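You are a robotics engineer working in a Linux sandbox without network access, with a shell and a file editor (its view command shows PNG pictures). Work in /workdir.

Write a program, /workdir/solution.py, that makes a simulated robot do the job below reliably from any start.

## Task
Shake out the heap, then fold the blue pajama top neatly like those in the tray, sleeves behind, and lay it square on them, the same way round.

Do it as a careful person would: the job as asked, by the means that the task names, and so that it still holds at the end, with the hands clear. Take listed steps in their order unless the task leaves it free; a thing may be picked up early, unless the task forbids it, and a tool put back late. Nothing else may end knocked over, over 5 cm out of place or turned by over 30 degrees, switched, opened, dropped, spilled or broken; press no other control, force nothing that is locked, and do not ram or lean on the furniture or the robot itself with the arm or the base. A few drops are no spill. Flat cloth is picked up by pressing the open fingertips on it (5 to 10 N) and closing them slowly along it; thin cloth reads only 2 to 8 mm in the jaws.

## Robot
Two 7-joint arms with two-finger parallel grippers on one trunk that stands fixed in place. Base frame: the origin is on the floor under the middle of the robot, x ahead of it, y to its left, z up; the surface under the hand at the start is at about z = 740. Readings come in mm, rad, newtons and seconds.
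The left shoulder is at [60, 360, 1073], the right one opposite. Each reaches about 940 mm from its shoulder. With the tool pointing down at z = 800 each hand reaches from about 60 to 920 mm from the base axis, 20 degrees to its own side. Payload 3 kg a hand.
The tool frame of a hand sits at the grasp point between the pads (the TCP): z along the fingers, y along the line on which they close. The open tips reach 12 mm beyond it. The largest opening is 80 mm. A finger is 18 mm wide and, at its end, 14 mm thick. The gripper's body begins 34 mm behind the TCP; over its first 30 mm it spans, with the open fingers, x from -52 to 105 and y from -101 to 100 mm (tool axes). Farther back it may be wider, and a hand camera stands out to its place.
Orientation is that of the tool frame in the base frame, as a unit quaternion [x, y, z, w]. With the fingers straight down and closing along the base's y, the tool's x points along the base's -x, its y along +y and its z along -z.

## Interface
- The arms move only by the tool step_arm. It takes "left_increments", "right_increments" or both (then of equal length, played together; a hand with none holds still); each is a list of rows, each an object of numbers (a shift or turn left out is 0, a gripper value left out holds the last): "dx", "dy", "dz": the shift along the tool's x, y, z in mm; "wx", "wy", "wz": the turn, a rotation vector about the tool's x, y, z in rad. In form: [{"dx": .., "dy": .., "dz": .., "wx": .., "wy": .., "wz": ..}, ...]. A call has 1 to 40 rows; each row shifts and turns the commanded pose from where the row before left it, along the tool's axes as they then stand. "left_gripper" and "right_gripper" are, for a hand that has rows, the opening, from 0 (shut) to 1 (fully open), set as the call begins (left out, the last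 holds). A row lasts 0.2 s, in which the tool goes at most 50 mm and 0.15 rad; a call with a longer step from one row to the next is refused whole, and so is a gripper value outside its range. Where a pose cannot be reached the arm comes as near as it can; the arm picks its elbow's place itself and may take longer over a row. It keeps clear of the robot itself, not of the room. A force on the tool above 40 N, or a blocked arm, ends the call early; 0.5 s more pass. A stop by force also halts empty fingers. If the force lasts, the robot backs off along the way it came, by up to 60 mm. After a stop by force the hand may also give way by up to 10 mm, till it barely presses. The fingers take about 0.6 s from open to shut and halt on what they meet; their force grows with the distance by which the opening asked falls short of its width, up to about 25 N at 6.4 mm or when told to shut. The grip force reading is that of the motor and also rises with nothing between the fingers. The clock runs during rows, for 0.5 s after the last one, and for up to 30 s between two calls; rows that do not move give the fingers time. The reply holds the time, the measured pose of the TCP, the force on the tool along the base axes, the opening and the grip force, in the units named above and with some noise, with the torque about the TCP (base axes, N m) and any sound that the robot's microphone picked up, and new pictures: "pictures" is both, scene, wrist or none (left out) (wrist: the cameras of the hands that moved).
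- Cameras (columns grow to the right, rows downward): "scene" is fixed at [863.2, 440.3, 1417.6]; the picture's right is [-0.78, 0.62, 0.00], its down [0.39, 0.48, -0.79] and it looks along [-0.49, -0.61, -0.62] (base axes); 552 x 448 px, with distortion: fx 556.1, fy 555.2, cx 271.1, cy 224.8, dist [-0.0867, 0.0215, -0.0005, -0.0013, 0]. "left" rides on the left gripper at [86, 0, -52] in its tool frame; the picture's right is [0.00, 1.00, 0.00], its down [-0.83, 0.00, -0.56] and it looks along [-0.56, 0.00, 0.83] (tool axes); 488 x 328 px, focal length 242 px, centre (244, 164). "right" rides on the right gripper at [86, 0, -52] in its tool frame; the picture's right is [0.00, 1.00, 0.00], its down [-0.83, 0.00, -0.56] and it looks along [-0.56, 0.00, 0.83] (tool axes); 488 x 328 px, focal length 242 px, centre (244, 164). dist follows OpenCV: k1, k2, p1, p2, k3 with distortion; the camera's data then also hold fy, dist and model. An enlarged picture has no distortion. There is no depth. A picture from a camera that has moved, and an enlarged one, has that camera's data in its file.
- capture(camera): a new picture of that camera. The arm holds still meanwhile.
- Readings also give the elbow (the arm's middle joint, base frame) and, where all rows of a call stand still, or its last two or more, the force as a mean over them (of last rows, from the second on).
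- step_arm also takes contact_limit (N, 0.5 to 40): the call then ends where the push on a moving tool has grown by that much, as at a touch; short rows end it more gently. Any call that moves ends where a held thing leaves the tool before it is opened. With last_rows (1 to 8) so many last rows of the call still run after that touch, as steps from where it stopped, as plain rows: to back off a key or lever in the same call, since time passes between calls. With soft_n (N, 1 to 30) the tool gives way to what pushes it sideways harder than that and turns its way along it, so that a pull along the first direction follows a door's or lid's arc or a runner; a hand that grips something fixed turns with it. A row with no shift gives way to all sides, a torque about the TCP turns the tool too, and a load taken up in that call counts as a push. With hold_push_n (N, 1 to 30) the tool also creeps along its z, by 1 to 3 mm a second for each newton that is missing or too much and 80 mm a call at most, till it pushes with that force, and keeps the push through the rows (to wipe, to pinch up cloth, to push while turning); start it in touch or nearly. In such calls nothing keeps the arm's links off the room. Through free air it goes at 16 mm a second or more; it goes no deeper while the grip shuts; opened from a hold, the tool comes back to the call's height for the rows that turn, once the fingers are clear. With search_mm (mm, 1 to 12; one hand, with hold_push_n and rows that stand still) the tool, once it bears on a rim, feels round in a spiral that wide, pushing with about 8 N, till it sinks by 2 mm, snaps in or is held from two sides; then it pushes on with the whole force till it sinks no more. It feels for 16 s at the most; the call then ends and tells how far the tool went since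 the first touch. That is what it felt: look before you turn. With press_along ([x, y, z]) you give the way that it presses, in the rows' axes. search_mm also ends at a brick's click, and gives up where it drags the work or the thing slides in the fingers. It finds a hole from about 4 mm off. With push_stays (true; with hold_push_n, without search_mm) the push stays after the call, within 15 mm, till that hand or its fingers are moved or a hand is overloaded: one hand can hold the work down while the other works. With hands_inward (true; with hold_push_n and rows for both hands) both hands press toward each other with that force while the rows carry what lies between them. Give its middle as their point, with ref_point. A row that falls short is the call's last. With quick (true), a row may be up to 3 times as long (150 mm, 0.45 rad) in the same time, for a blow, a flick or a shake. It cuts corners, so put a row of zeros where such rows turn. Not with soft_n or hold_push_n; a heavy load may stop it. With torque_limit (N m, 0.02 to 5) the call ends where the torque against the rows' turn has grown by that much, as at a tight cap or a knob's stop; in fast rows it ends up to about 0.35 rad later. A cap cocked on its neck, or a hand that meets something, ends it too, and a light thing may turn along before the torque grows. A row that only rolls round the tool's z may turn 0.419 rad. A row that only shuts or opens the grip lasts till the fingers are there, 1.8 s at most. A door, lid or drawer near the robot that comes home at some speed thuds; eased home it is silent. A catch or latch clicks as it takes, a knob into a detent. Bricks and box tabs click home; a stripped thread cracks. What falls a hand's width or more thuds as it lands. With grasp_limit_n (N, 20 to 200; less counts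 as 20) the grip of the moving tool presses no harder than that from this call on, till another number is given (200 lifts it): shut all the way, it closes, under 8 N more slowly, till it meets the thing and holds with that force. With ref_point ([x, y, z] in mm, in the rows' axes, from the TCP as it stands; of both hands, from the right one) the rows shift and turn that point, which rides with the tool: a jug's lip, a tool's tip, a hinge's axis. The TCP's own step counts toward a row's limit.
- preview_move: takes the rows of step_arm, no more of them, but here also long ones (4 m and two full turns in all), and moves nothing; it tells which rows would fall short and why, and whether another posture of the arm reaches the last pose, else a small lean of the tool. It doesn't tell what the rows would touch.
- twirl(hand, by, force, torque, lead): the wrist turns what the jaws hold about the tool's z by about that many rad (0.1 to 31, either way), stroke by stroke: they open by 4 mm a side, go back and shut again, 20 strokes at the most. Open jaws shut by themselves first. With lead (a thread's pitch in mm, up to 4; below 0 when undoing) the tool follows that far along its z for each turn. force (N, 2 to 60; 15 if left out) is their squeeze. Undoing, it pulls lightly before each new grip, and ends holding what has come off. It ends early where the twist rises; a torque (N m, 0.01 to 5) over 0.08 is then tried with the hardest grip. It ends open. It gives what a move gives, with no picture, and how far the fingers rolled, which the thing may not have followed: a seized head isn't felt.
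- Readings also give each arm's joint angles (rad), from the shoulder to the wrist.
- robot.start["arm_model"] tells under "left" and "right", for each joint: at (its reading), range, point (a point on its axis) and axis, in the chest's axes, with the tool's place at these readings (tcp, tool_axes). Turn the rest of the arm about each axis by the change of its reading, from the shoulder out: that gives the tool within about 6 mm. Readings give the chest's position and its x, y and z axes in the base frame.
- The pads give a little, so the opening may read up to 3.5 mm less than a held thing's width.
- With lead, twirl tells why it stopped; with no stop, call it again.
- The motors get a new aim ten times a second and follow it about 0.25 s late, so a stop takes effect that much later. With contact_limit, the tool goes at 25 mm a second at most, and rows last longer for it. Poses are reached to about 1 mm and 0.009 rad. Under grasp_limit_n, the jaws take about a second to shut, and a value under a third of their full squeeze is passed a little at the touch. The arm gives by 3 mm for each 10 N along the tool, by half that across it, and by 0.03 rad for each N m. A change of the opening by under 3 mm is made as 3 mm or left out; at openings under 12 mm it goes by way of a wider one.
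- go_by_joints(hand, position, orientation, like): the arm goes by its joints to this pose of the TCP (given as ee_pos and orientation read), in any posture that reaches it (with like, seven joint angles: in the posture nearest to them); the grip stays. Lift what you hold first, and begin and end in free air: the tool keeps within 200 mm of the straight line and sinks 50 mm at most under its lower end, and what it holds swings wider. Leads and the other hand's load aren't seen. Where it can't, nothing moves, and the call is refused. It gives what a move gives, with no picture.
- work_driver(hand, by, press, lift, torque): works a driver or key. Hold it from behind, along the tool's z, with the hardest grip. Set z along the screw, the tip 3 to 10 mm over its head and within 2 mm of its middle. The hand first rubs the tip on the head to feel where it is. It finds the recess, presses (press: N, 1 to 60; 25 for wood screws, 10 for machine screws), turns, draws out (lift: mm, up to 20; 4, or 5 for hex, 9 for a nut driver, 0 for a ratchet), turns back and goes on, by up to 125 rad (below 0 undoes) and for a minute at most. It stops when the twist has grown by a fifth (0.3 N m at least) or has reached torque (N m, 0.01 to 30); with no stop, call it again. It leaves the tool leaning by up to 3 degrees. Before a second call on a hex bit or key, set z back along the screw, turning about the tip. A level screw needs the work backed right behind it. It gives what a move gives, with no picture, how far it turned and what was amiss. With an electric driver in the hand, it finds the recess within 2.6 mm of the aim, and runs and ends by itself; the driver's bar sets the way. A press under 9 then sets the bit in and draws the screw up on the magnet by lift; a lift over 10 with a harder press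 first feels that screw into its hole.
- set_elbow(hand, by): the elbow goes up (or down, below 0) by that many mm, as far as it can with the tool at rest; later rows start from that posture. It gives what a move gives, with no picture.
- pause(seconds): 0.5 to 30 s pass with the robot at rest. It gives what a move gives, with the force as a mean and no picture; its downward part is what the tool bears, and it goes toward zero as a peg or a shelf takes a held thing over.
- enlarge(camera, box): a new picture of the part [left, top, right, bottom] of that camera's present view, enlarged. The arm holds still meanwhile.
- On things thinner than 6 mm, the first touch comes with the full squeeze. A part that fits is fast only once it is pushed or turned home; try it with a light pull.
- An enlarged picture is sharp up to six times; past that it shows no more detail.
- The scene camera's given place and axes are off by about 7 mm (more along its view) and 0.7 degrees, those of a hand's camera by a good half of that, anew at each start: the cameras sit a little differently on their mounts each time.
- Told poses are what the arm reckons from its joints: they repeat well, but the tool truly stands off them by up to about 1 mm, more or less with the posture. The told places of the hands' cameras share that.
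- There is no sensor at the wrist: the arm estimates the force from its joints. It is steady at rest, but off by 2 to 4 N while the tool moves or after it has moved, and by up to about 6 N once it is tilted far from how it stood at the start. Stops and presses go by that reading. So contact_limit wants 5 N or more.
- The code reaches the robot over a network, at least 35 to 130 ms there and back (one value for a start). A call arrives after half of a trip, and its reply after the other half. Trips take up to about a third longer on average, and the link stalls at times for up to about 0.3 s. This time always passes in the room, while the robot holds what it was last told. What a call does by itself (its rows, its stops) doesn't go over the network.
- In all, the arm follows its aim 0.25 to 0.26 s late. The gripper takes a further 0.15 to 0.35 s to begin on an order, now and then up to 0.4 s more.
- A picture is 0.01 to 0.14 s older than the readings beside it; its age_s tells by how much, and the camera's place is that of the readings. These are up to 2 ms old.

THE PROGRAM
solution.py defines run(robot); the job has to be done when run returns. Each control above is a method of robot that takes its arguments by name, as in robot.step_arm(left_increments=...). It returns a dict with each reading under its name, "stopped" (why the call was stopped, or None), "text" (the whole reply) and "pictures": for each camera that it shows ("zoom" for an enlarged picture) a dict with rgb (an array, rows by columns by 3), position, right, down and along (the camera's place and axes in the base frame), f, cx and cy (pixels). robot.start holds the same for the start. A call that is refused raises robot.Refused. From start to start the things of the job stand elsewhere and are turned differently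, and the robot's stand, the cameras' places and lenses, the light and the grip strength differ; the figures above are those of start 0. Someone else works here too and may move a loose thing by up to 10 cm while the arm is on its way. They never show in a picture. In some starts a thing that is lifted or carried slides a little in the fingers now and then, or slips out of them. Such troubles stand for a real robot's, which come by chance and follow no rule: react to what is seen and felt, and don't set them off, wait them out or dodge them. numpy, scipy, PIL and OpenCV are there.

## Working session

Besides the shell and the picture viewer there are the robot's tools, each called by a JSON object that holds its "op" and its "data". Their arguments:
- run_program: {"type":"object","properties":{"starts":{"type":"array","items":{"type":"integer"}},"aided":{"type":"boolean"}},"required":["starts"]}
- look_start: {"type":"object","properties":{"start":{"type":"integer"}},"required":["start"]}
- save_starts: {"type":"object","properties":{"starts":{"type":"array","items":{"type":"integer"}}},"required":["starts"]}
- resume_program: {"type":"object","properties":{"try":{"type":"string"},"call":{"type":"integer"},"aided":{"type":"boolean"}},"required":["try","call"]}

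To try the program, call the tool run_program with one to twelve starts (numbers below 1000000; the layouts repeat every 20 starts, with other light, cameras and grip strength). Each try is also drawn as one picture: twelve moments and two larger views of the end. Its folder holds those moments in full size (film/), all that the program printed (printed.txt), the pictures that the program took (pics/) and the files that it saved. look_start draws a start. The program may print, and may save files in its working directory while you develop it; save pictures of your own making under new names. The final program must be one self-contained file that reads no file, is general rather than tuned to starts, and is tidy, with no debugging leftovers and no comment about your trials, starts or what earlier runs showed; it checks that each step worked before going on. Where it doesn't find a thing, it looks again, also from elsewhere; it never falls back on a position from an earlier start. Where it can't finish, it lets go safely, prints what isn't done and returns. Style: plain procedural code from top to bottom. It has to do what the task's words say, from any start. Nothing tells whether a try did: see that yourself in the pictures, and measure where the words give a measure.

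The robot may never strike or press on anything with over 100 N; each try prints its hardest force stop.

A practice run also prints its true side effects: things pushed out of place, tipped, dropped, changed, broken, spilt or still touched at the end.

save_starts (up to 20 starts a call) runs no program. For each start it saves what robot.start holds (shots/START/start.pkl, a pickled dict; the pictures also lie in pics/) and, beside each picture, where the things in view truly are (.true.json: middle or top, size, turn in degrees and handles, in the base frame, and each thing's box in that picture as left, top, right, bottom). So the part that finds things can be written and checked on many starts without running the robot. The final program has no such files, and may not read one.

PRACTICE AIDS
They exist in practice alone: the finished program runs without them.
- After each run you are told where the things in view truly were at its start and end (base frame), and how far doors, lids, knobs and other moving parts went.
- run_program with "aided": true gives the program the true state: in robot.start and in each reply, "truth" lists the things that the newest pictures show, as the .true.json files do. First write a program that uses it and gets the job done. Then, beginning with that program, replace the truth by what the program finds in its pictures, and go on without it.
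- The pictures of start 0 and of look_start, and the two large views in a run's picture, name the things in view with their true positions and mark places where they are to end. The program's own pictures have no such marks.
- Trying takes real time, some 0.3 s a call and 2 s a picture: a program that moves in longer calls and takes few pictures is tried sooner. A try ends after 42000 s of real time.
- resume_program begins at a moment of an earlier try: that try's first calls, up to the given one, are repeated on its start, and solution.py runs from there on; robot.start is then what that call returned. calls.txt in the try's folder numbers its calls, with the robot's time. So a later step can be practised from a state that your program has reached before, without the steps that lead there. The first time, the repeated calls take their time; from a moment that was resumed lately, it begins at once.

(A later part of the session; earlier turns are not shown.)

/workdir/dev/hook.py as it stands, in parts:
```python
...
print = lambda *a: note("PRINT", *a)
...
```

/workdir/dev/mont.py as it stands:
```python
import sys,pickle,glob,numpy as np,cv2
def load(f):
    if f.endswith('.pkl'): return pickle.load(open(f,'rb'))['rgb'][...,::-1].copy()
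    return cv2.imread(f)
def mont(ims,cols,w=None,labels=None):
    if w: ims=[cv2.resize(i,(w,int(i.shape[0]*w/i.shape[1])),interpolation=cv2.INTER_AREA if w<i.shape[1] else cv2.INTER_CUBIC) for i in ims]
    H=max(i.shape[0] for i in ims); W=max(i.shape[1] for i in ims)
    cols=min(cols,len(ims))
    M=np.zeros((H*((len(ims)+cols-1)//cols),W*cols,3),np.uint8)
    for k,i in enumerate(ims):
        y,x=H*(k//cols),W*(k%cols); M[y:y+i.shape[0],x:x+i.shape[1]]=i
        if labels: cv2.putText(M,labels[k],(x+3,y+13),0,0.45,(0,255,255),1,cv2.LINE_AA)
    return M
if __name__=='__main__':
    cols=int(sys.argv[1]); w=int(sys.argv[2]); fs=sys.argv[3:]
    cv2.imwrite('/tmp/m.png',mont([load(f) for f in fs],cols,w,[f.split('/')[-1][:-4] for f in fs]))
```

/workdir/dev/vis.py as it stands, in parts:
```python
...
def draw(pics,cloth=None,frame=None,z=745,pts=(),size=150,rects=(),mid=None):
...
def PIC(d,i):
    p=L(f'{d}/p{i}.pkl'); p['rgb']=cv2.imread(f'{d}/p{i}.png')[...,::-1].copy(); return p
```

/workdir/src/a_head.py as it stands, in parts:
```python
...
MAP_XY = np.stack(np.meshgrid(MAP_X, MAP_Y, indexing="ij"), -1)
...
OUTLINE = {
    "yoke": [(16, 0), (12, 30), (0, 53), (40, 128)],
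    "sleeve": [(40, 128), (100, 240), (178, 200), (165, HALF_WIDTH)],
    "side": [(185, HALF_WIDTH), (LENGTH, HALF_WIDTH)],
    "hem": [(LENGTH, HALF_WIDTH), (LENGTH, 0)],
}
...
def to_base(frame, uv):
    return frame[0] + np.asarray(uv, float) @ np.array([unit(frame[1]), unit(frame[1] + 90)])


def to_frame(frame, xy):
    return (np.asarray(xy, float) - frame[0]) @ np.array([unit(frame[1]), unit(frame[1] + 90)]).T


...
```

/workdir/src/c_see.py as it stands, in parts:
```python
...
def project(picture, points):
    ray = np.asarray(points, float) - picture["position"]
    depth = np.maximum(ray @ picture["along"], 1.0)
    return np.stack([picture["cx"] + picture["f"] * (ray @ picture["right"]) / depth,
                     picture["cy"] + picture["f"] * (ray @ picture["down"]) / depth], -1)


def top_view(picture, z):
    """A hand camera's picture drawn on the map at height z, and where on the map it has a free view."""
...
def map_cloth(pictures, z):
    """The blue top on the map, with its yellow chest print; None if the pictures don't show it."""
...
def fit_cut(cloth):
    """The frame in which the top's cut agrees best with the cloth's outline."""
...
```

{"op": "run_program", "data": {"starts": [0,3,7,12,2,8,14,16,19,4], "aided": true}}

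```text
start 0: the program ran to its end; ended at 145 s after 66 calls; force stops 0; side effects: none; picture: runs/008_start0/film.png
truly, at the start (base frame, mm): blue pajama top middle [562.0, 17.0, 772.0], its own corners (two of the hem, then the upper outer ends) [[484.0, 33.0, 741.0], [557.0, 22.0, 741.0], [585.0, -91.0, 741.0], [528.0, 105.0, 741.0]], the middle of its top edge [638.0, -26.0, 745.0], 20% lying open; folded red pajama top middle [398.0, -373.0, 776.0], turned -61.0 degrees; folded yellow pajama top middle [401.0, -385.0, 755.0], turned -63.0 degrees; valet tray middle [400.0, -378.0, 747.0], turned -62.0 degrees
truly, at the end (base frame, mm): blue pajama top middle [490.0, 77.0, 743.0], its own corners (two of the hem, then the upper outer ends) [[742.0, -34.0, 745.0], [472.0, -200.0, 742.0], [236.0, 39.0, 742.0], [627.0, 283.0, 753.0]], the middle of its top edge [385.0, 240.0, 742.0], 100% lying open

start 3: the program ran to its end; ended at 160 s after 70 calls; force stops 0; side effects: none; picture: runs/008_start3/film.png
truly, at the start (base frame, mm): blue pajama top middle [686.0, -84.0, 772.0], its own corners (two of the hem, then the upper outer ends) [[609.0, -66.0, 741.0], [681.0, -79.0, 741.0], [707.0, -192.0, 741.0], [655.0, 5.0, 741.0]], the middle of its top edge [761.0, -129.0, 745.0], 20% lying open; folded red pajama top middle [436.0, -448.0, 776.0], turned -90.0 degrees; valet tray middle [435.0, -453.0, 747.0], turned -91.0 degrees
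truly, at the end (base frame, mm): blue pajama top middle [504.0, -30.0, 744.0], its own corners (two of the hem, then the upper outer ends) [[699.0, -229.0, 742.0], [388.0, -274.0, 750.0], [253.0, 41.0, 751.0], [726.0, 113.0, 749.0]], the middle of its top edge [473.0, 151.0, 742.0], 98% lying open; folded red pajama top middle [436.0, -448.0, 776.0], turned -90.0 degrees; valet tray middle [435.0, -453.0, 747.0], turned -91.0 degrees

start 7: the program ran to its end; ended at 152 s after 70 calls; force stops 0; side effects: none; picture: runs/008_start7/film.png
truly, at the start (base frame, mm): blue pajama top middle [652.0, -122.0, 772.0], its own corners (two of the hem, then the upper outer ends) [[577.0, -94.0, 741.0], [647.0, -116.0, 741.0], [657.0, -232.0, 741.0], [632.0, -29.0, 741.0]], the middle of its top edge [719.0, -176.0, 745.0], 20% lying open; folded red pajama top middle [383.0, -350.0, 776.0], turned -106.0 degrees; folded yellow pajama top middle [378.0, -358.0, 755.0], turned -109.0 degrees; valet tray middle [380.0, -355.0, 747.0], turned -107.0 degrees
truly, at the end (base frame, mm): blue pajama top middle [483.0, 15.0, 744.0], its own corners (two of the hem, then the upper outer ends) [[665.0, -183.0, 747.0], [377.0, -216.0, 757.0], [238.0, 97.0, 746.0], [698.0, 127.0, 752.0]], the middle of its top edge [458.0, 194.0, 742.0], 93% lying open; folded red pajama top middle [382.0, -350.0, 776.0], turned -106.0 degrees; folded yellow pajama top middle [378.0, -358.0, 755.0], turned -109.0 degrees; valet tray middle [380.0, -355.0, 747.0], turned -107.0 degrees

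start 12: the program ran to its end; ended at 145 s after 66 calls; force stops 0; side effects: none; picture: runs/008_start12/film.png
truly, at the start (base frame, mm): blue pajama top middle [630.0, 3.0, 772.0], its own corners (two of the hem, then the upper outer ends) [[556.0, 32.0, 741.0], [625.0, 9.0, 741.0], [633.0, -107.0, 741.0], [612.0, 96.0, 741.0]], the middle of its top edge [696.0, -53.0, 745.0], 21% lying open; folded red pajama top middle [376.0, -413.0, 776.0], turned -65.0 degrees; valet tray middle [377.0, -418.0, 747.0], turned -66.0 degrees
truly, at the end (base frame, mm): blue pajama top middle [539.0, -143.0, 744.0], its own corners (two of the hem, then the upper outer ends) [[778.0, -268.0, 743.0], [511.0, -411.0, 760.0], [277.0, -169.0, 745.0], [693.0, 53.0, 757.0]], the middle of its top edge [441.0, 27.0, 742.0], 98% lying open; folded red pajama top middle [376.0, -413.0, 776.0], turned -65.0 degrees; valet tray middle [377.0, -418.0, 747.0], turned -66.0 degrees; folded yellow pajama top middle [379.0, -423.0, 755.0], turned -67.0 degrees

start 2: the program ran to its end; ended at 169 s after 71 calls; force stops 0; side effects: none; picture: runs/008_start2/film.png
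truly, at the start (base frame, mm): blue pajama top middle [642.0, -27.0, 772.0], its own corners (two of the hem, then the upper outer ends) [[564.0, -41.0, 741.0], [635.0, -24.0, 741.0], [703.0, -118.0, 741.0], [577.0, 43.0, 741.0]], the middle of its top edge [728.0, -39.0, 745.0], 20% lying open; folded red pajama top middle [465.0, -348.0, 776.0], turned -82.0 degrees; valet tray middle [465.0, -353.0, 747.0], turned -83.0 degrees
truly, at the end (base frame, mm): blue pajama top middle [567.0, 75.0, 746.0], its own corners (two of the hem, then the upper outer ends) [[751.0, -100.0, 742.0], [461.0, -164.0, 742.0], [321.0, 135.0, 753.0], [764.0, 200.0, 741.0]], the middle of its top edge [529.0, 132.0, 757.0], 82% lying open; folded red pajama top middle [465.0, -348.0, 776.0], turned -82.0 degrees; valet tray middle [465.0, -353.0, 747.0], turned -83.0 degrees

start 8: the program ran to its end; ended at 58 s after 29 calls; force stops 0; side effects: pajama top is still touched; picture: runs/008_start8/film.png
truly, at the start (base frame, mm): blue pajama top middle [704.0, -213.0, 772.0], its own corners (two of the hem, then the upper outer ends) [[625.0, -205.0, 741.0], [698.0, -209.0, 741.0], [738.0, -319.0, 741.0], [662.0, -129.0, 741.0]], the middle of its top edge [784.0, -249.0, 745.0], 21% lying open; folded red pajama top middle [476.0, -488.0, 776.0], turned -92.0 degrees; folded yellow pajama top middle [475.0, -499.0, 755.0], turned -94.0 degrees; valet tray middle [475.0, -493.0, 747.0], turned -93.0 degrees
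truly, at the end (base frame, mm): blue pajama top middle [554.0, -188.0, 980.0], its own corners (two of the hem, then the upper outer ends) [[392.0, -146.0, 1175.0], [688.0, -212.0, 1190.0], [719.0, -208.0, 862.0], [372.0, -192.0, 874.0]], the middle of its top edge [571.0, -181.0, 786.0], 13% lying open

start 14: the program ran to its end; ended at 143 s after 66 calls; force stops 0; side effects: none; picture: runs/008_start14/film.png
truly, at the start (base frame, mm): blue pajama top middle [656.0, -23.0, 772.0], its own corners (two of the hem, then the upper outer ends) [[579.0, -6.0, 741.0], [651.0, -18.0, 741.0], [677.0, -131.0, 741.0], [624.0, 66.0, 741.0]], the middle of its top edge [731.0, -68.0, 745.0], 21% lying open; folded red pajama top middle [404.0, -434.0, 776.0], turned -116.0 degrees; valet tray middle [401.0, -438.0, 747.0], turned -117.0 degrees
truly, at the end (base frame, mm): blue pajama top middle [548.0, -63.0, 744.0], its own corners (two of the hem, then the upper outer ends) [[783.0, -172.0, 742.0], [539.0, -333.0, 742.0], [305.0, -104.0, 743.0], [696.0, 142.0, 749.0]], the middle of its top edge [447.0, 98.0, 742.0], 95% lying open

start 16: the program ran to its end; ended at 125 s after 60 calls; force stops 0; side effects: none; picture: runs/008_start16/film.png
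truly, at the start (base frame, mm): blue pajama top middle [710.0, 20.0, 772.0], its own corners (two of the hem, then the upper outer ends) [[634.0, 44.0, 741.0], [705.0, 26.0, 741.0], [721.0, -89.0, 741.0], [686.0, 112.0, 741.0]], the middle of its top edge [781.0, -31.0, 745.0], 21% lying open; folded red pajama top middle [547.0, -437.0, 776.0], turned -71.0 degrees; folded yellow pajama top middle [549.0, -442.0, 755.0], turned -74.0 degrees; valet tray middle [547.0, -442.0, 747.0], turned -73.0 degrees
truly, at the end (base frame, mm): blue pajama top middle [591.0, 68.0, 747.0], its own corners (two of the hem, then the upper outer ends) [[748.0, -139.0, 742.0], [434.0, -138.0, 745.0], [364.0, 163.0, 741.0], [777.0, 167.0, 741.0]], the middle of its top edge [575.0, 205.0, 742.0], 81% lying open

start 19: the program ran to its end; ended at 173 s after 71 calls; force stops 0; side effects: none; picture: runs/008_start19/film.png
truly, at the start (base frame, mm): blue pajama top middle [745.0, 177.0, 772.0], its own corners (two of the hem, then the upper outer ends) [[670.0, 205.0, 741.0], [740.0, 183.0, 741.0], [750.0, 67.0, 741.0], [726.0, 270.0, 741.0]], the middle of its top edge [812.0, 122.0, 745.0], 21% lying open; folded red pajama top middle [478.0, -188.0, 776.0], turned -86.0 degrees; folded yellow pajama top middle [480.0, -195.0, 755.0], turned -89.0 degrees; valet tray middle [477.0, -194.0, 747.0], turned -87.0 degrees
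truly, at the end (base frame, mm): blue pajama top middle [543.0, 131.0, 744.0], its own corners (two of the hem, then the upper outer ends) [[680.0, -103.0, 742.0], [391.0, -68.0, 742.0], [323.0, 228.0, 754.0], [784.0, 213.0, 743.0]], the middle of its top edge [549.0, 314.0, 742.0], 93% lying open; folded red pajama top middle [478.0, -188.0, 776.0], turned -86.0 degrees; folded yellow pajama top middle [480.0, -195.0, 755.0], turned -89.0 degrees; valet tray middle [477.0, -194.0, 747.0], turned -87.0 degrees

start 4: the program ran to its end; ended at 158 s after 68 calls; force stops 0; side effects: none; picture: runs/008_start4/film.png
truly, at the start (base frame, mm): blue pajama top middle [694.0, 4.0, 772.0], its own corners (two of the hem, then the upper outer ends) [[616.0, -8.0, 741.0], [687.0, 7.0, 741.0], [753.0, -89.0, 741.0], [632.0, 76.0, 741.0]], the middle of its top edge [780.0, -10.0, 745.0], 20% lying open; folded red pajama top middle [532.0, -364.0, 776.0], turned -107.0 degrees; folded yellow pajama top middle [527.0, -371.0, 755.0], turned -110.0 degrees; valet tray middle [529.0, -368.0, 747.0], turned -108.0 degrees
truly, at the end (base frame, mm): blue pajama top middle [443.0, 20.0, 745.0], its own corners (two of the hem, then the upper outer ends) [[357.0, -257.0, 745.0], [543.0, -31.0, 741.0], [382.0, 277.0, 746.0], [627.0, -85.0, 748.0]], the middle of its top edge [532.0, 156.0, 742.0], 60% lying open; folded red pajama top middle [532.0, -364.0, 776.0], turned -107.0 degrees; folded yellow pajama top middle [527.0, -371.0, 755.0], turned -110.0 degrees; valet tray middle [529.0, -368.0, 747.0], turned -108.0 degrees
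```

```bash
cd /workdir; cat > dev/rv.py <<'EOF'
# rv.py cellpx cols dirs... : one row of mapped views per run
exec(open('/workdir/dev/vis.py').read())
import os
w,cols=int(sys.argv[1]),int(sys.argv[2]); ims=[];labs=[]
for d in sys.argv[3:]:
    sl=slice(None)
    if '@' in d: d,t=d.split('@'); sl=eval('np.s_[%s]'%t)
    if not os.path.exists(d+'/maps.txt'): continue
    rows=[l.split() for l in open(d+'/maps.txt')]
    rows=[r for i,r in enumerate(rows) if r[1].endswith('z') or i+1==len(rows) or not rows[i+1][1].endswith('z')][sl]
    for r in rows:
        pics=[PIC(d,i) for i in r[1:]]; z=float(r[0]); c=map_cloth(pics,z)
        if c is None: continue
        size=int(max(75,np.ptp(c['border'],axis=0).max()/4+12))
        ims.append(draw(pics,c,None,z,size=size)); labs.append(d.split('start')[1]+':'+r[1])
    if len(rows)>4:
        while len(ims)%cols: ims.append(np.zeros((10,10,3),np.uint8)); labs.append('')
cv2.imwrite('/tmp/m.png',mont(ims,cols,w,labs))
EOF
cd runs; for d in 008_*; do echo $d $(grep -h 'Error' $d/log.txt | tail -1| cut -c1-150) $(grep real $d/log.txt); done; python3 ../dev/rv.py 170 9 008_*
```

```text
008_start0 RuntimeError: the top would not lie flat #66 t145 real 1524
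008_start12 RuntimeError: the top would not lie flat #66 t145 real 1614
008_start14 RuntimeError: the top would not lie flat #66 t143 real 1484
008_start16 TypeError: 'NoneType' object is not subscriptable #60 t125 real 1141
008_start19 RuntimeError: the left hand fell short of its goal #71 t173 real 1756
008_start2 RuntimeError: the top would not lie flat #71 t169 real 1734
008_start3 RuntimeError: the top would not lie flat #70 t160 real 1673
008_start4 RuntimeError: the top would not lie flat #68 t158 real 1704
008_start7 RuntimeError: the top would not lie flat #70 t152 real 1617
008_start8 RuntimeError: the left hand fell short of its goal #29 t58 real 511
```

View /tmp/m.png

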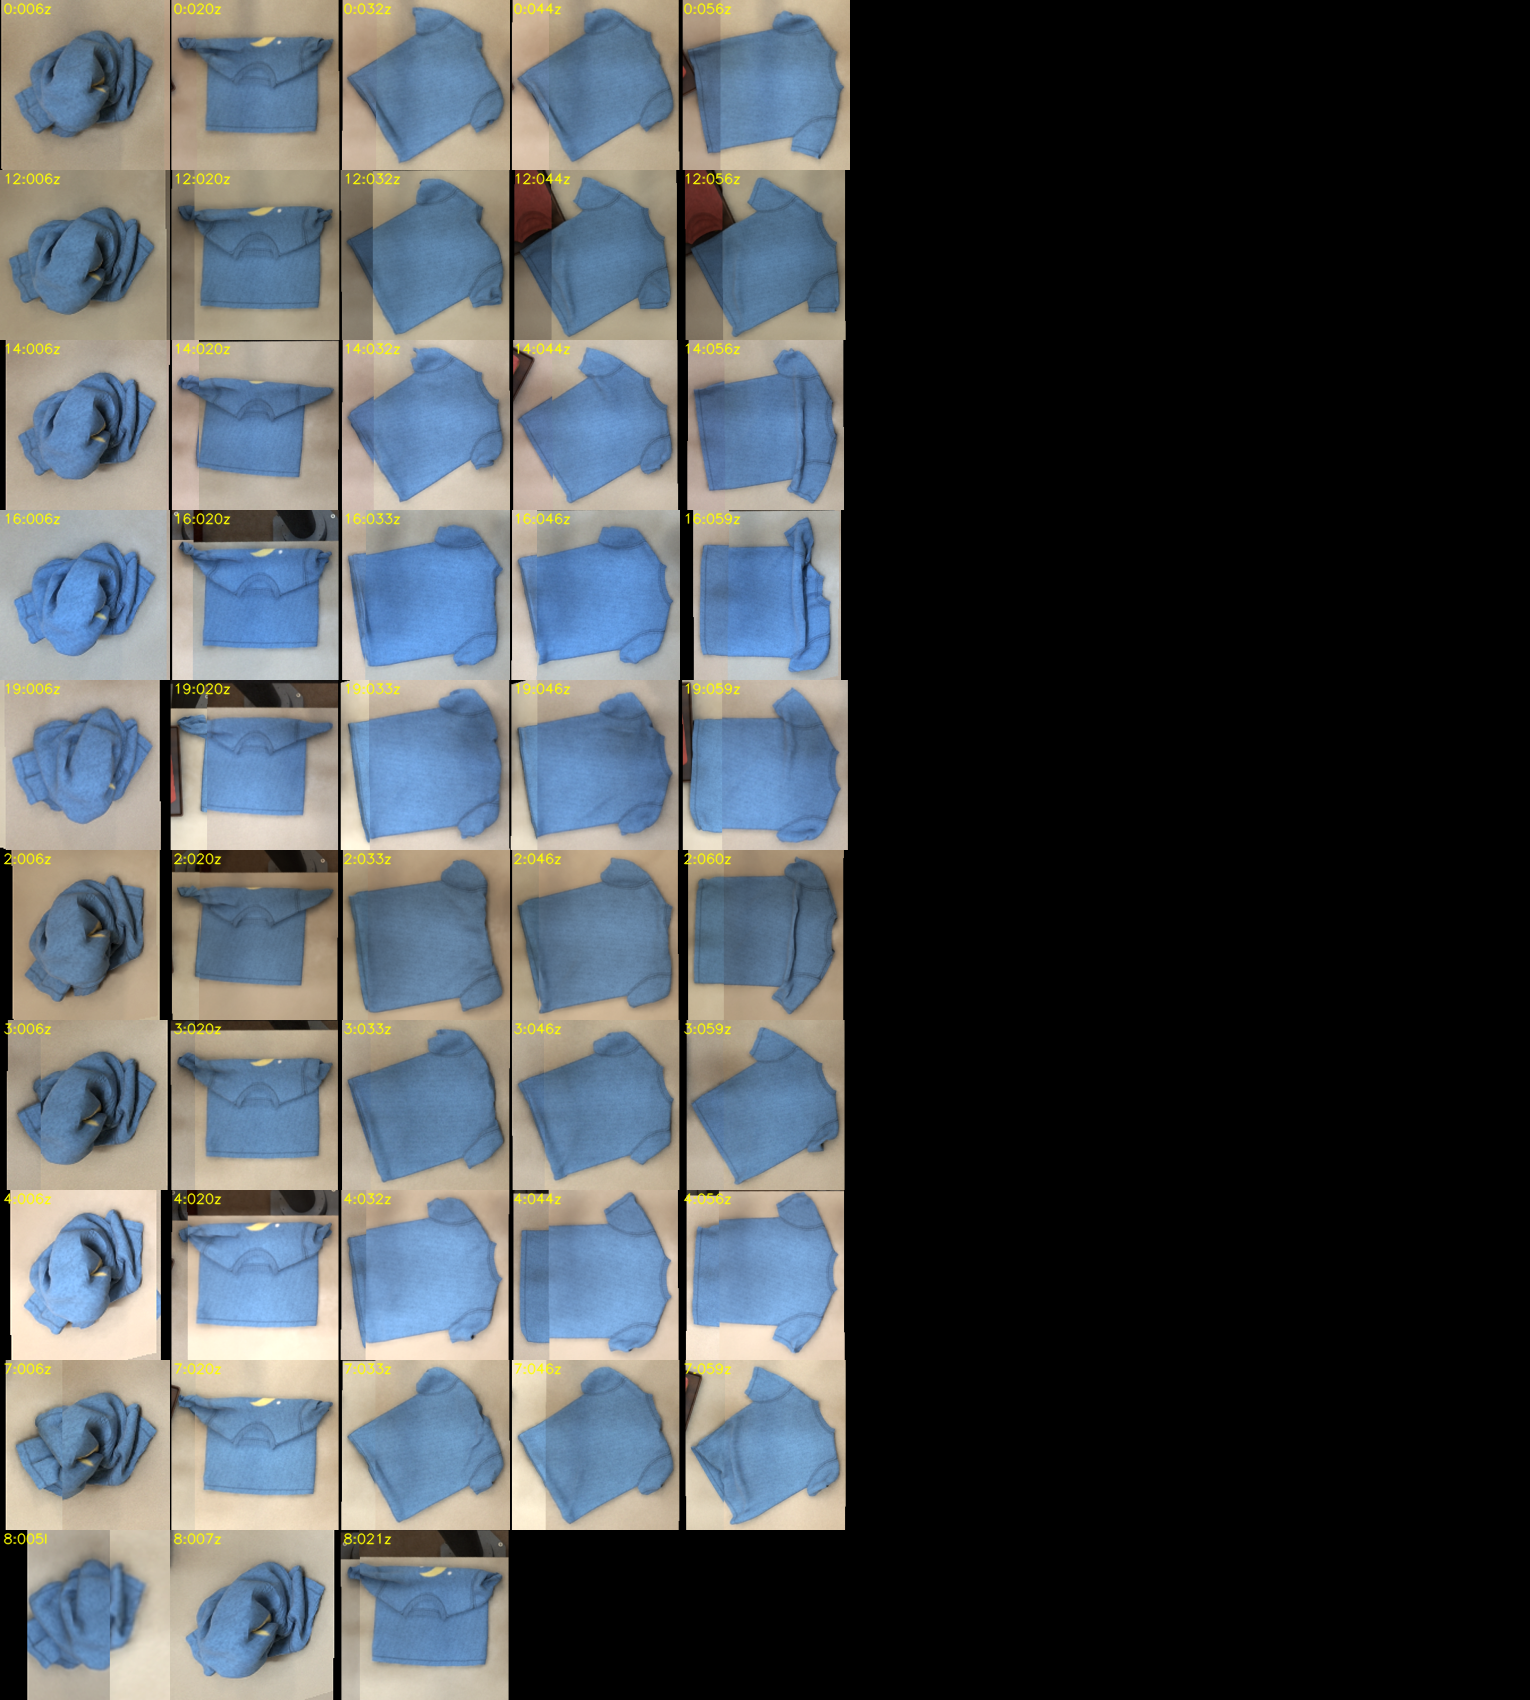

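```bash
cd /workdir/runs; for k in 0 4 12 19 2; do grep state 008_start$k/log.txt | tail -3 | cut -c1-100;  grep -A3 enlarge 008_start$k/trace.txt | grep -o 'lies_open:[0-9.]*' | uniq | tr '\n' ' '; echo; done; grep -h '!' 008_*/trace.txt | sed 's/[0-9.]\+/N/g' | sort | uniq -c | sort -rn | head -8 | cut -c1-250; tail -6 008_start8/trace.txt | cut -c1-200; grep -h scene 008_*/log.txt | cut -c1-170
cat > /tmp/t.py <<'EOF'
exec(open('/workdir/dev/vis.py').read())
ims=[]
for k,n in [(0,32),(4,32),(4,44),(12,44)]:
    d=f'008_start{k}'; pics=[PIC(d,'%03dz'%i) for i in (n,n+1)]
    c=map_cloth(pics,744); F=fit_cut(c); p=pics[0]
    im=cv2.resize(p['rgb'][...,::-1],None,fx=1.6,fy=1.6,interpolation=cv2.INTER_CUBIC)
    for part in OUTLINE.values():
        for s in (1,-1):
            xy=to_base(F,np.array(part)*[1,s]); cv2.polylines(im,[(project(p,np.c_[xy,np.full(len(xy),744)])*1.6).astype(np.int32)],False,(0,0,255),1)
    ims.append(im[:,70:-70])
cv2.imwrite('/tmp/m.png',mont(ims,2))
EOF
python3 /tmp/t.py
```

```text
#33 t64 state [[357 236] -60] 132332 0 0.98 1.00 0.42 {1:0.28 -1:0.49}
#45 t88 state [[348 252] -60] 134560 0 0.06 1.00 0.77 {1:0.60 -1:0.79}
#57 t118 state [[433 207] -80] 141324 0 0.08 1.00 0.96 {1:1.00 -1:0.74}
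lies_open:0.20 lies_open:0.62 lies_open:0.90 lies_open:0.92 lies_open:0.96 
#33 t70 state [[565 316] -80] 135560 0 0.08 1.00 0.98 {1:0.56 -1:0.72}
#45 t100 state [[586 277] -88] 142108 0 0.04 0.97 1.00 {1:0.63 -1:1.00}
#57 t130 state [[580 284] -93] 142088 0 0.10 0.84 1.00 {1:1.00 -1:1.00}
lies_open:0.20 lies_open:0.62 lies_open:0.93 lies_open:0.97 
#33 t67 state [[341 272] -61] 137936 0 0.02 1.00 0.65 {1:1.00 -1:0.70}
#45 t97 state [[424 24] -57] 144284 0 0.08 1.00 1.00 {1:0.93 -1:1.00}
#57 t122 state [[439 39] -61] 145084 0 0.08 1.00 1.00 {1:1.00 -1:1.00}
lies_open:0.21 lies_open:0.63 lies_open:0.93 lies_open:0.97 lies_open:0.98 
#34 t81 state [[527 368] -82] 128168 0 1.00 1.00 0.44 {1:0.33 -1:0.21}
#47 t111 state [[516 396] -80] 131520 0 0.08 1.00 1.00 {1:0.60 -1:0.51}
#61 t144 state [[582 351] -87] 137452 0 0.06 1.00 1.00 {1:0.65 -1:1.00}
lies_open:0.21 lies_open:0.69 lies_open:0.86 lies_open:0.89 lies_open:0.92 
#34 t72 state [[540 284] -83] 125320 0 1.00 1.00 0.25 {1:0.23 -1:0.23}
#48 t106 state [[502 315] -78] 138056 0 0.08 1.00 0.67 {1:0.67 -1:0.91}
#61 t139 state [[540 223] -93] 136840 0 0.10 1.00 0.94 {1:1.00 -1:0.67}
lies_open:0.20 lies_open:0.68 lies_open:0.83 lies_open:0.91 
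      8     ! stopped in row N (right hand): the force on the tool changed by as much as was asked; the commanded pose now lies on the row's line, as far along as the tool got
      3     ! stopped in row N (left hand): the force on the tool changed by as much as was asked; the commanded pose now lies on the row's line, as far along as the tool got
      2     ! left hand out of reach, approached as far as the arm can: row N (row N: the arm would meet the other arm; short by N mm and N rad)
      2     ! left hand out of reach, approached as far as the arm can: row N
      1     ! left hand out of reach, approached as far as the arm can: row N (row N: joint N at its end (N is at the shoulder); short by N mm and N rad)
    T {own_corners:[[396 -119 1186] [694 -177 1207] [739 -173 883] [372 -161 884]] neck:[574 -178 801] lies_open:0.13 top_z:1225 corners:[[742 -162 880] [394 -120 1180] [360 -173 880] [743 -228 868]]}
#29 t57.5 r511 step_arm 5 {pictures:both} stop=None
    l [402.8, -147.6, 1185.7] F[-0.40 0.60 -1.60] gap 3.2 36.7 q[0.6, 0.2, 0.4, 1.6, -0.1, 1.4, 0.8] el[143 265 1374]
    r [674.7, -214.3, 1196.1] F[0.20 0.10 0.70] gap 2.9 37.1 q[-0.0, 0.2, 0.3, 1.4, -0.1, 1.5, -2.7] el[213 -341 1361]
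    ! left hand out of reach, approached as far as the arm can: row 1 (row 1: the arm would meet the other arm; short by 11.0 mm and 0.017 rad)
    T {own_corners:[[392 -145 1175] [688 -211 1190] [725 -200 863] [372 -183 873]] neck:[576 -161 789] lies_open:0.15 top_z:1207 corners:[[728 -189 859] [390 -146 1169] [360 -196 870] [729 -255 849]]}
#4 t6 scene {pile:{frame:[[492 -321] -150] length:218 width:177 excess:2.23 fill:0.95 z:779 middle:[398 -376]} edge:176}
    cloth, frame = spread_out(robot, scene, np.array([560, 0]))
#4 t7 scene {pile:{frame:[[340 -351] -73] length:91 width:91 excess:36 fill:1.15 z:857 middle:[354 -394]} edge:166}
    cloth, frame = spread_out(robot, scene, np.array([560, 0]))
#4 t6 scene {pile:{frame:[[504 -478] 155] length:217 width:176 excess:2.84 fill:0.95 z:779 middle:[405 -432]} edge:172}
    cloth, frame = spread_out(robot, scene, np.array([560, 0]))
#4 t6 scene {pile:{frame:[[650 -402] -160] length:217 width:176 excess:2.95 fill:0.95 z:778 middle:[549 -439]} edge:322}
    cloth, frame = spread_out(robot, scene, np.array([560, 0]))
    near = spread_by(robot, scene, cloth, frame, list(hem_corners.values()), [LENGTH - 20] * 2, 0, frame[1])
#4 t9 scene {pile:{frame:[[588 -182] -175] length:214 width:173 excess:3 fill:0.96 z:783 middle:[482 -191]} edge:272}
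    near = spread_by(robot, scene, cloth, frame, spots, drops, 90 * side, frame[1] + 90)
#4 t6 scene {pile:{frame:[[568 -329] -171] length:215 width:173 excess:3 fill:0.96 z:782 middle:[462 -346]} edge:272}
    cloth, frame = spread_out(robot, scene, np.array([560, 0]))
#4 t7 scene {pile:{frame:[[539 -446] -178] length:213 width:173 excess:2.81 fill:0.96 z:781 middle:[433 -449]} edge:224}
    cloth, frame = spread_out(robot, scene, np.array([560, 0]))
#4 t6 scene {pile:{frame:[[638 -400] 164] length:216 width:175 excess:2.94 fill:0.95 z:781 middle:[535 -370]} edge:320}
    cloth, frame = spread_out(robot, scene, np.array([560, 0]))
#4 t6 scene {pile:{frame:[[486 -378] 165] length:217 width:175 excess:4 fill:0.96 z:773 middle:[382 -351]} edge:172}
    cloth, frame = spread_out(robot, scene, np.array([560, 0]))
#4 t8 scene {pile:{frame:[[583 -494] 179] length:213 width:173 excess:2.58 fill:0.96 z:768 middle:[477 -493]} edge:268}
    cloth, frame = spread_out(robot, scene, np.array([560, 0]))
    near = spread_by(robot, scene, cloth, frame, list(hem_corners.values()), [LENGTH - 20] * 2, 0, frame[1])
```

View /tmp/m.png

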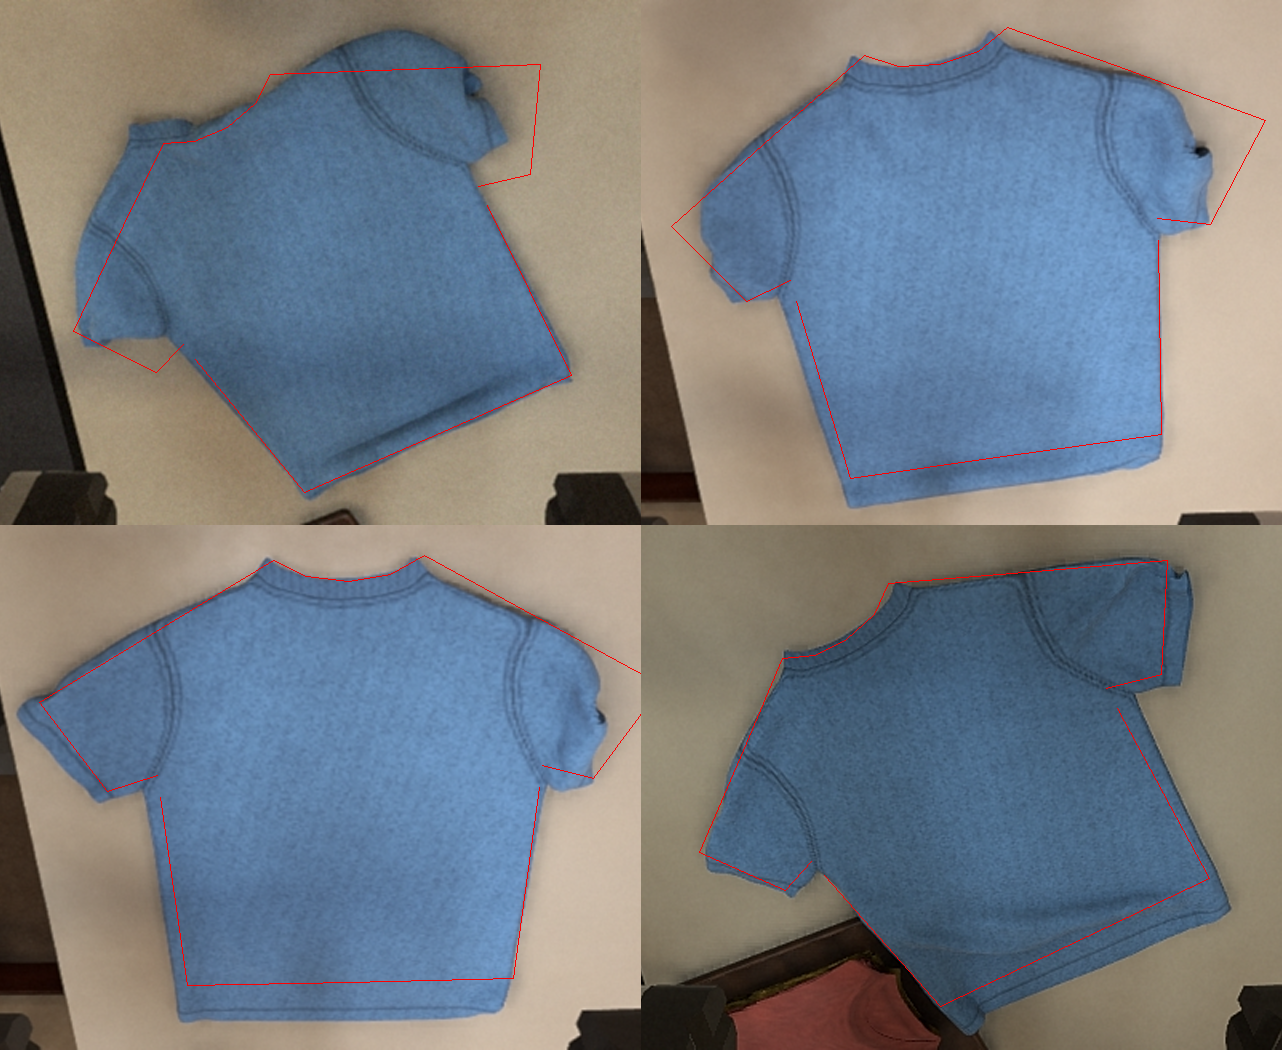

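```bash
cd /workdir/runs; cat > /tmp/t.py <<'EOF'
exec(open('/workdir/dev/vis.py').read())
for k,n in [(4,44),(4,56),(0,56),(3,59)]:
    d=f'008_start{k}'; pics=[PIC(d,'%03dz'%i) for i in (n,n+1)]
    c=map_cloth(pics,744); F=fit_cut(c)
    b=to_frame(F,c['border']); m=(b[:,0]>200)&(b[:,0]<380)
    a1=np.polyfit(*b[m&(b[:,1]>0)].T,1); a2=np.polyfit(*b[m&(b[:,1]<0)].T,1); a=(a1+a2)/2
    b=to_frame((np.array([0,a[1]]),np.degrees(a[0])),b); b[:,0]-=b[:,0].min()
    print(k,cv2.approxPolyDP(b.astype(np.float32),3.5,True)[:,0].round().astype(int).tolist())
for d in sorted(glob.glob('008_*')):
    k=int(d.split('start')[1]); import json
    T=[t for c in ['scene','left','right'] for t in json.load(open(f'../shots/{k}/pics/000_{c}.true.json'))['things'] if 'red' in t['name']][0]
    F=(np.array(T['centre'][:2]),T['yaw']-90); uv=to_frame(F,MAP_XY); out=[]
    for i in ('002r','003r'):
        p=PIC(d,i); rgb,seen=top_view(p,783); tb=np.median(p['rgb'][:220].reshape(-1,3),0); t=rgb/tb
        red=t[(abs(uv[...,0])<85)&(abs(uv[...,1])<75)]
        rgb,seen=top_view(p,745); t=rgb/tb; tray=t[(abs(uv[...,0])<100)&(abs(abs(uv[...,1])-112)<6)]
        out+=[tb,np.percentile(red[:,0]/red[:,1],[1,50]),np.percentile(red[:,0],[1,50]),np.percentile(tray[:,0]/tray[:,1],[30]),np.percentile(tray[:,0],[30])]
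    print(k,*[np.round(o,2) for o in out])
EOF
python3 /tmp/t.py
```

```text
4 [[99, -243], [152, -217], [178, -196], [173, -163], [181, -156], [427, -159], [441, 97], [436, 135], [418, 162], [360, 165], [352, 152], [190, 158], [184, 164], [187, 176], [179, 196], [153, 193], [131, 200], [111, 186], [99, 189], [81, 181], [60, 162], [19, 65], [3, 45], [12, 29], [15, -19], [0, -61], [14, -71], [59, -180]]
4 [[69, -209], [91, -226], [137, -217], [171, -193], [170, -159], [176, -154], [372, -149], [394, -140], [422, -144], [431, -100], [444, 127], [438, 149], [366, 159], [358, 145], [194, 158], [188, 166], [194, 174], [191, 180], [195, 204], [171, 215], [138, 243], [113, 228], [60, 161], [22, 71], [4, 52], [16, 28], [17, -12], [0, -54], [16, -72]]
0 [[57, -176], [106, -192], [115, -202], [152, -199], [167, -165], [178, -159], [344, -157], [429, -148], [430, -121], [423, -85], [432, 52], [429, 160], [399, 164], [385, 157], [181, 162], [176, 169], [182, 203], [116, 238], [103, 235], [51, 166], [18, 70], [0, 43], [8, 31], [15, -7], [12, -29], [0, -59], [18, -83], [42, -155]]
3 [[102, -250], [115, -249], [162, -209], [177, -202], [181, -196], [172, -164], [280, -157], [388, -158], [429, -152], [434, -72], [429, 152], [373, 159], [180, 163], [178, 178], [138, 197], [131, 194], [130, 181], [106, 174], [96, 182], [77, 184], [61, 173], [16, 76], [0, 53], [9, 18], [15, 19], [18, 5], [13, -31], [2, -50], [51, -176]]
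0 [146. 124. 106.] [1.77 1.9 ] [0.6  0.82] [1.07] [0.34] [139. 113.  88.] [1.71 1.79] [0.72 0.91] [0.98] [0.28]
12 [100.  90.  75.] [1.86 2.02] [0.57 0.81] [1.13] [0.27] [82. 68. 52.] [1.74 1.85] [0.76 0.94] [1.] [0.23]
14 [150. 131. 119.] [1.78 1.9 ] [0.59 0.85] [1.08] [0.27] [141. 111.  93.] [1.61 1.69] [0.71 0.98] [0.9] [0.31]
16 [162. 148. 138.] [1.76 1.88] [0.66 0.9 ] [1.06] [0.4] [164. 137. 111.] [1.61 1.68] [0.78 0.99] [0.93] [0.29]
19 [167. 154. 133.] [1.78 1.9 ] [0.67 0.94] [1.02] [0.57] [153. 129. 108.] [1.62 1.7 ] [0.81 1.07] [0.91] [0.35]
2 [135. 119.  96.] [1.79 1.92] [0.67 0.93] [1.1] [0.34] [124. 100.  76.] [1.66 1.74] [0.76 1.02] [0.94] [0.26]
3 [122. 111.  96.] [1.8  1.94] [0.62 0.85] [1.09] [0.34] [119. 100.  81.] [1.65 1.76] [0.75 1.  ] [0.93] [0.31]
4 [175. 159. 143.] [1.77 1.9 ] [0.69 0.93] [1.03] [0.63] [142. 119. 101.] [1.65 1.75] [0.77 1.05] [0.9] [0.42]
7 [160. 148. 127.] [1.76 1.88] [0.71 0.92] [1.04] [0.36] [151. 135. 111.] [1.74 1.82] [0.69 0.97] [0.94] [0.36]
8 [143. 133. 117.] [1.8 1.9] [0.63 0.93] [1.] [0.39] [133. 118. 101.] [1.73 1.83] [0.71 0.94] [0.91] [0.41]
```

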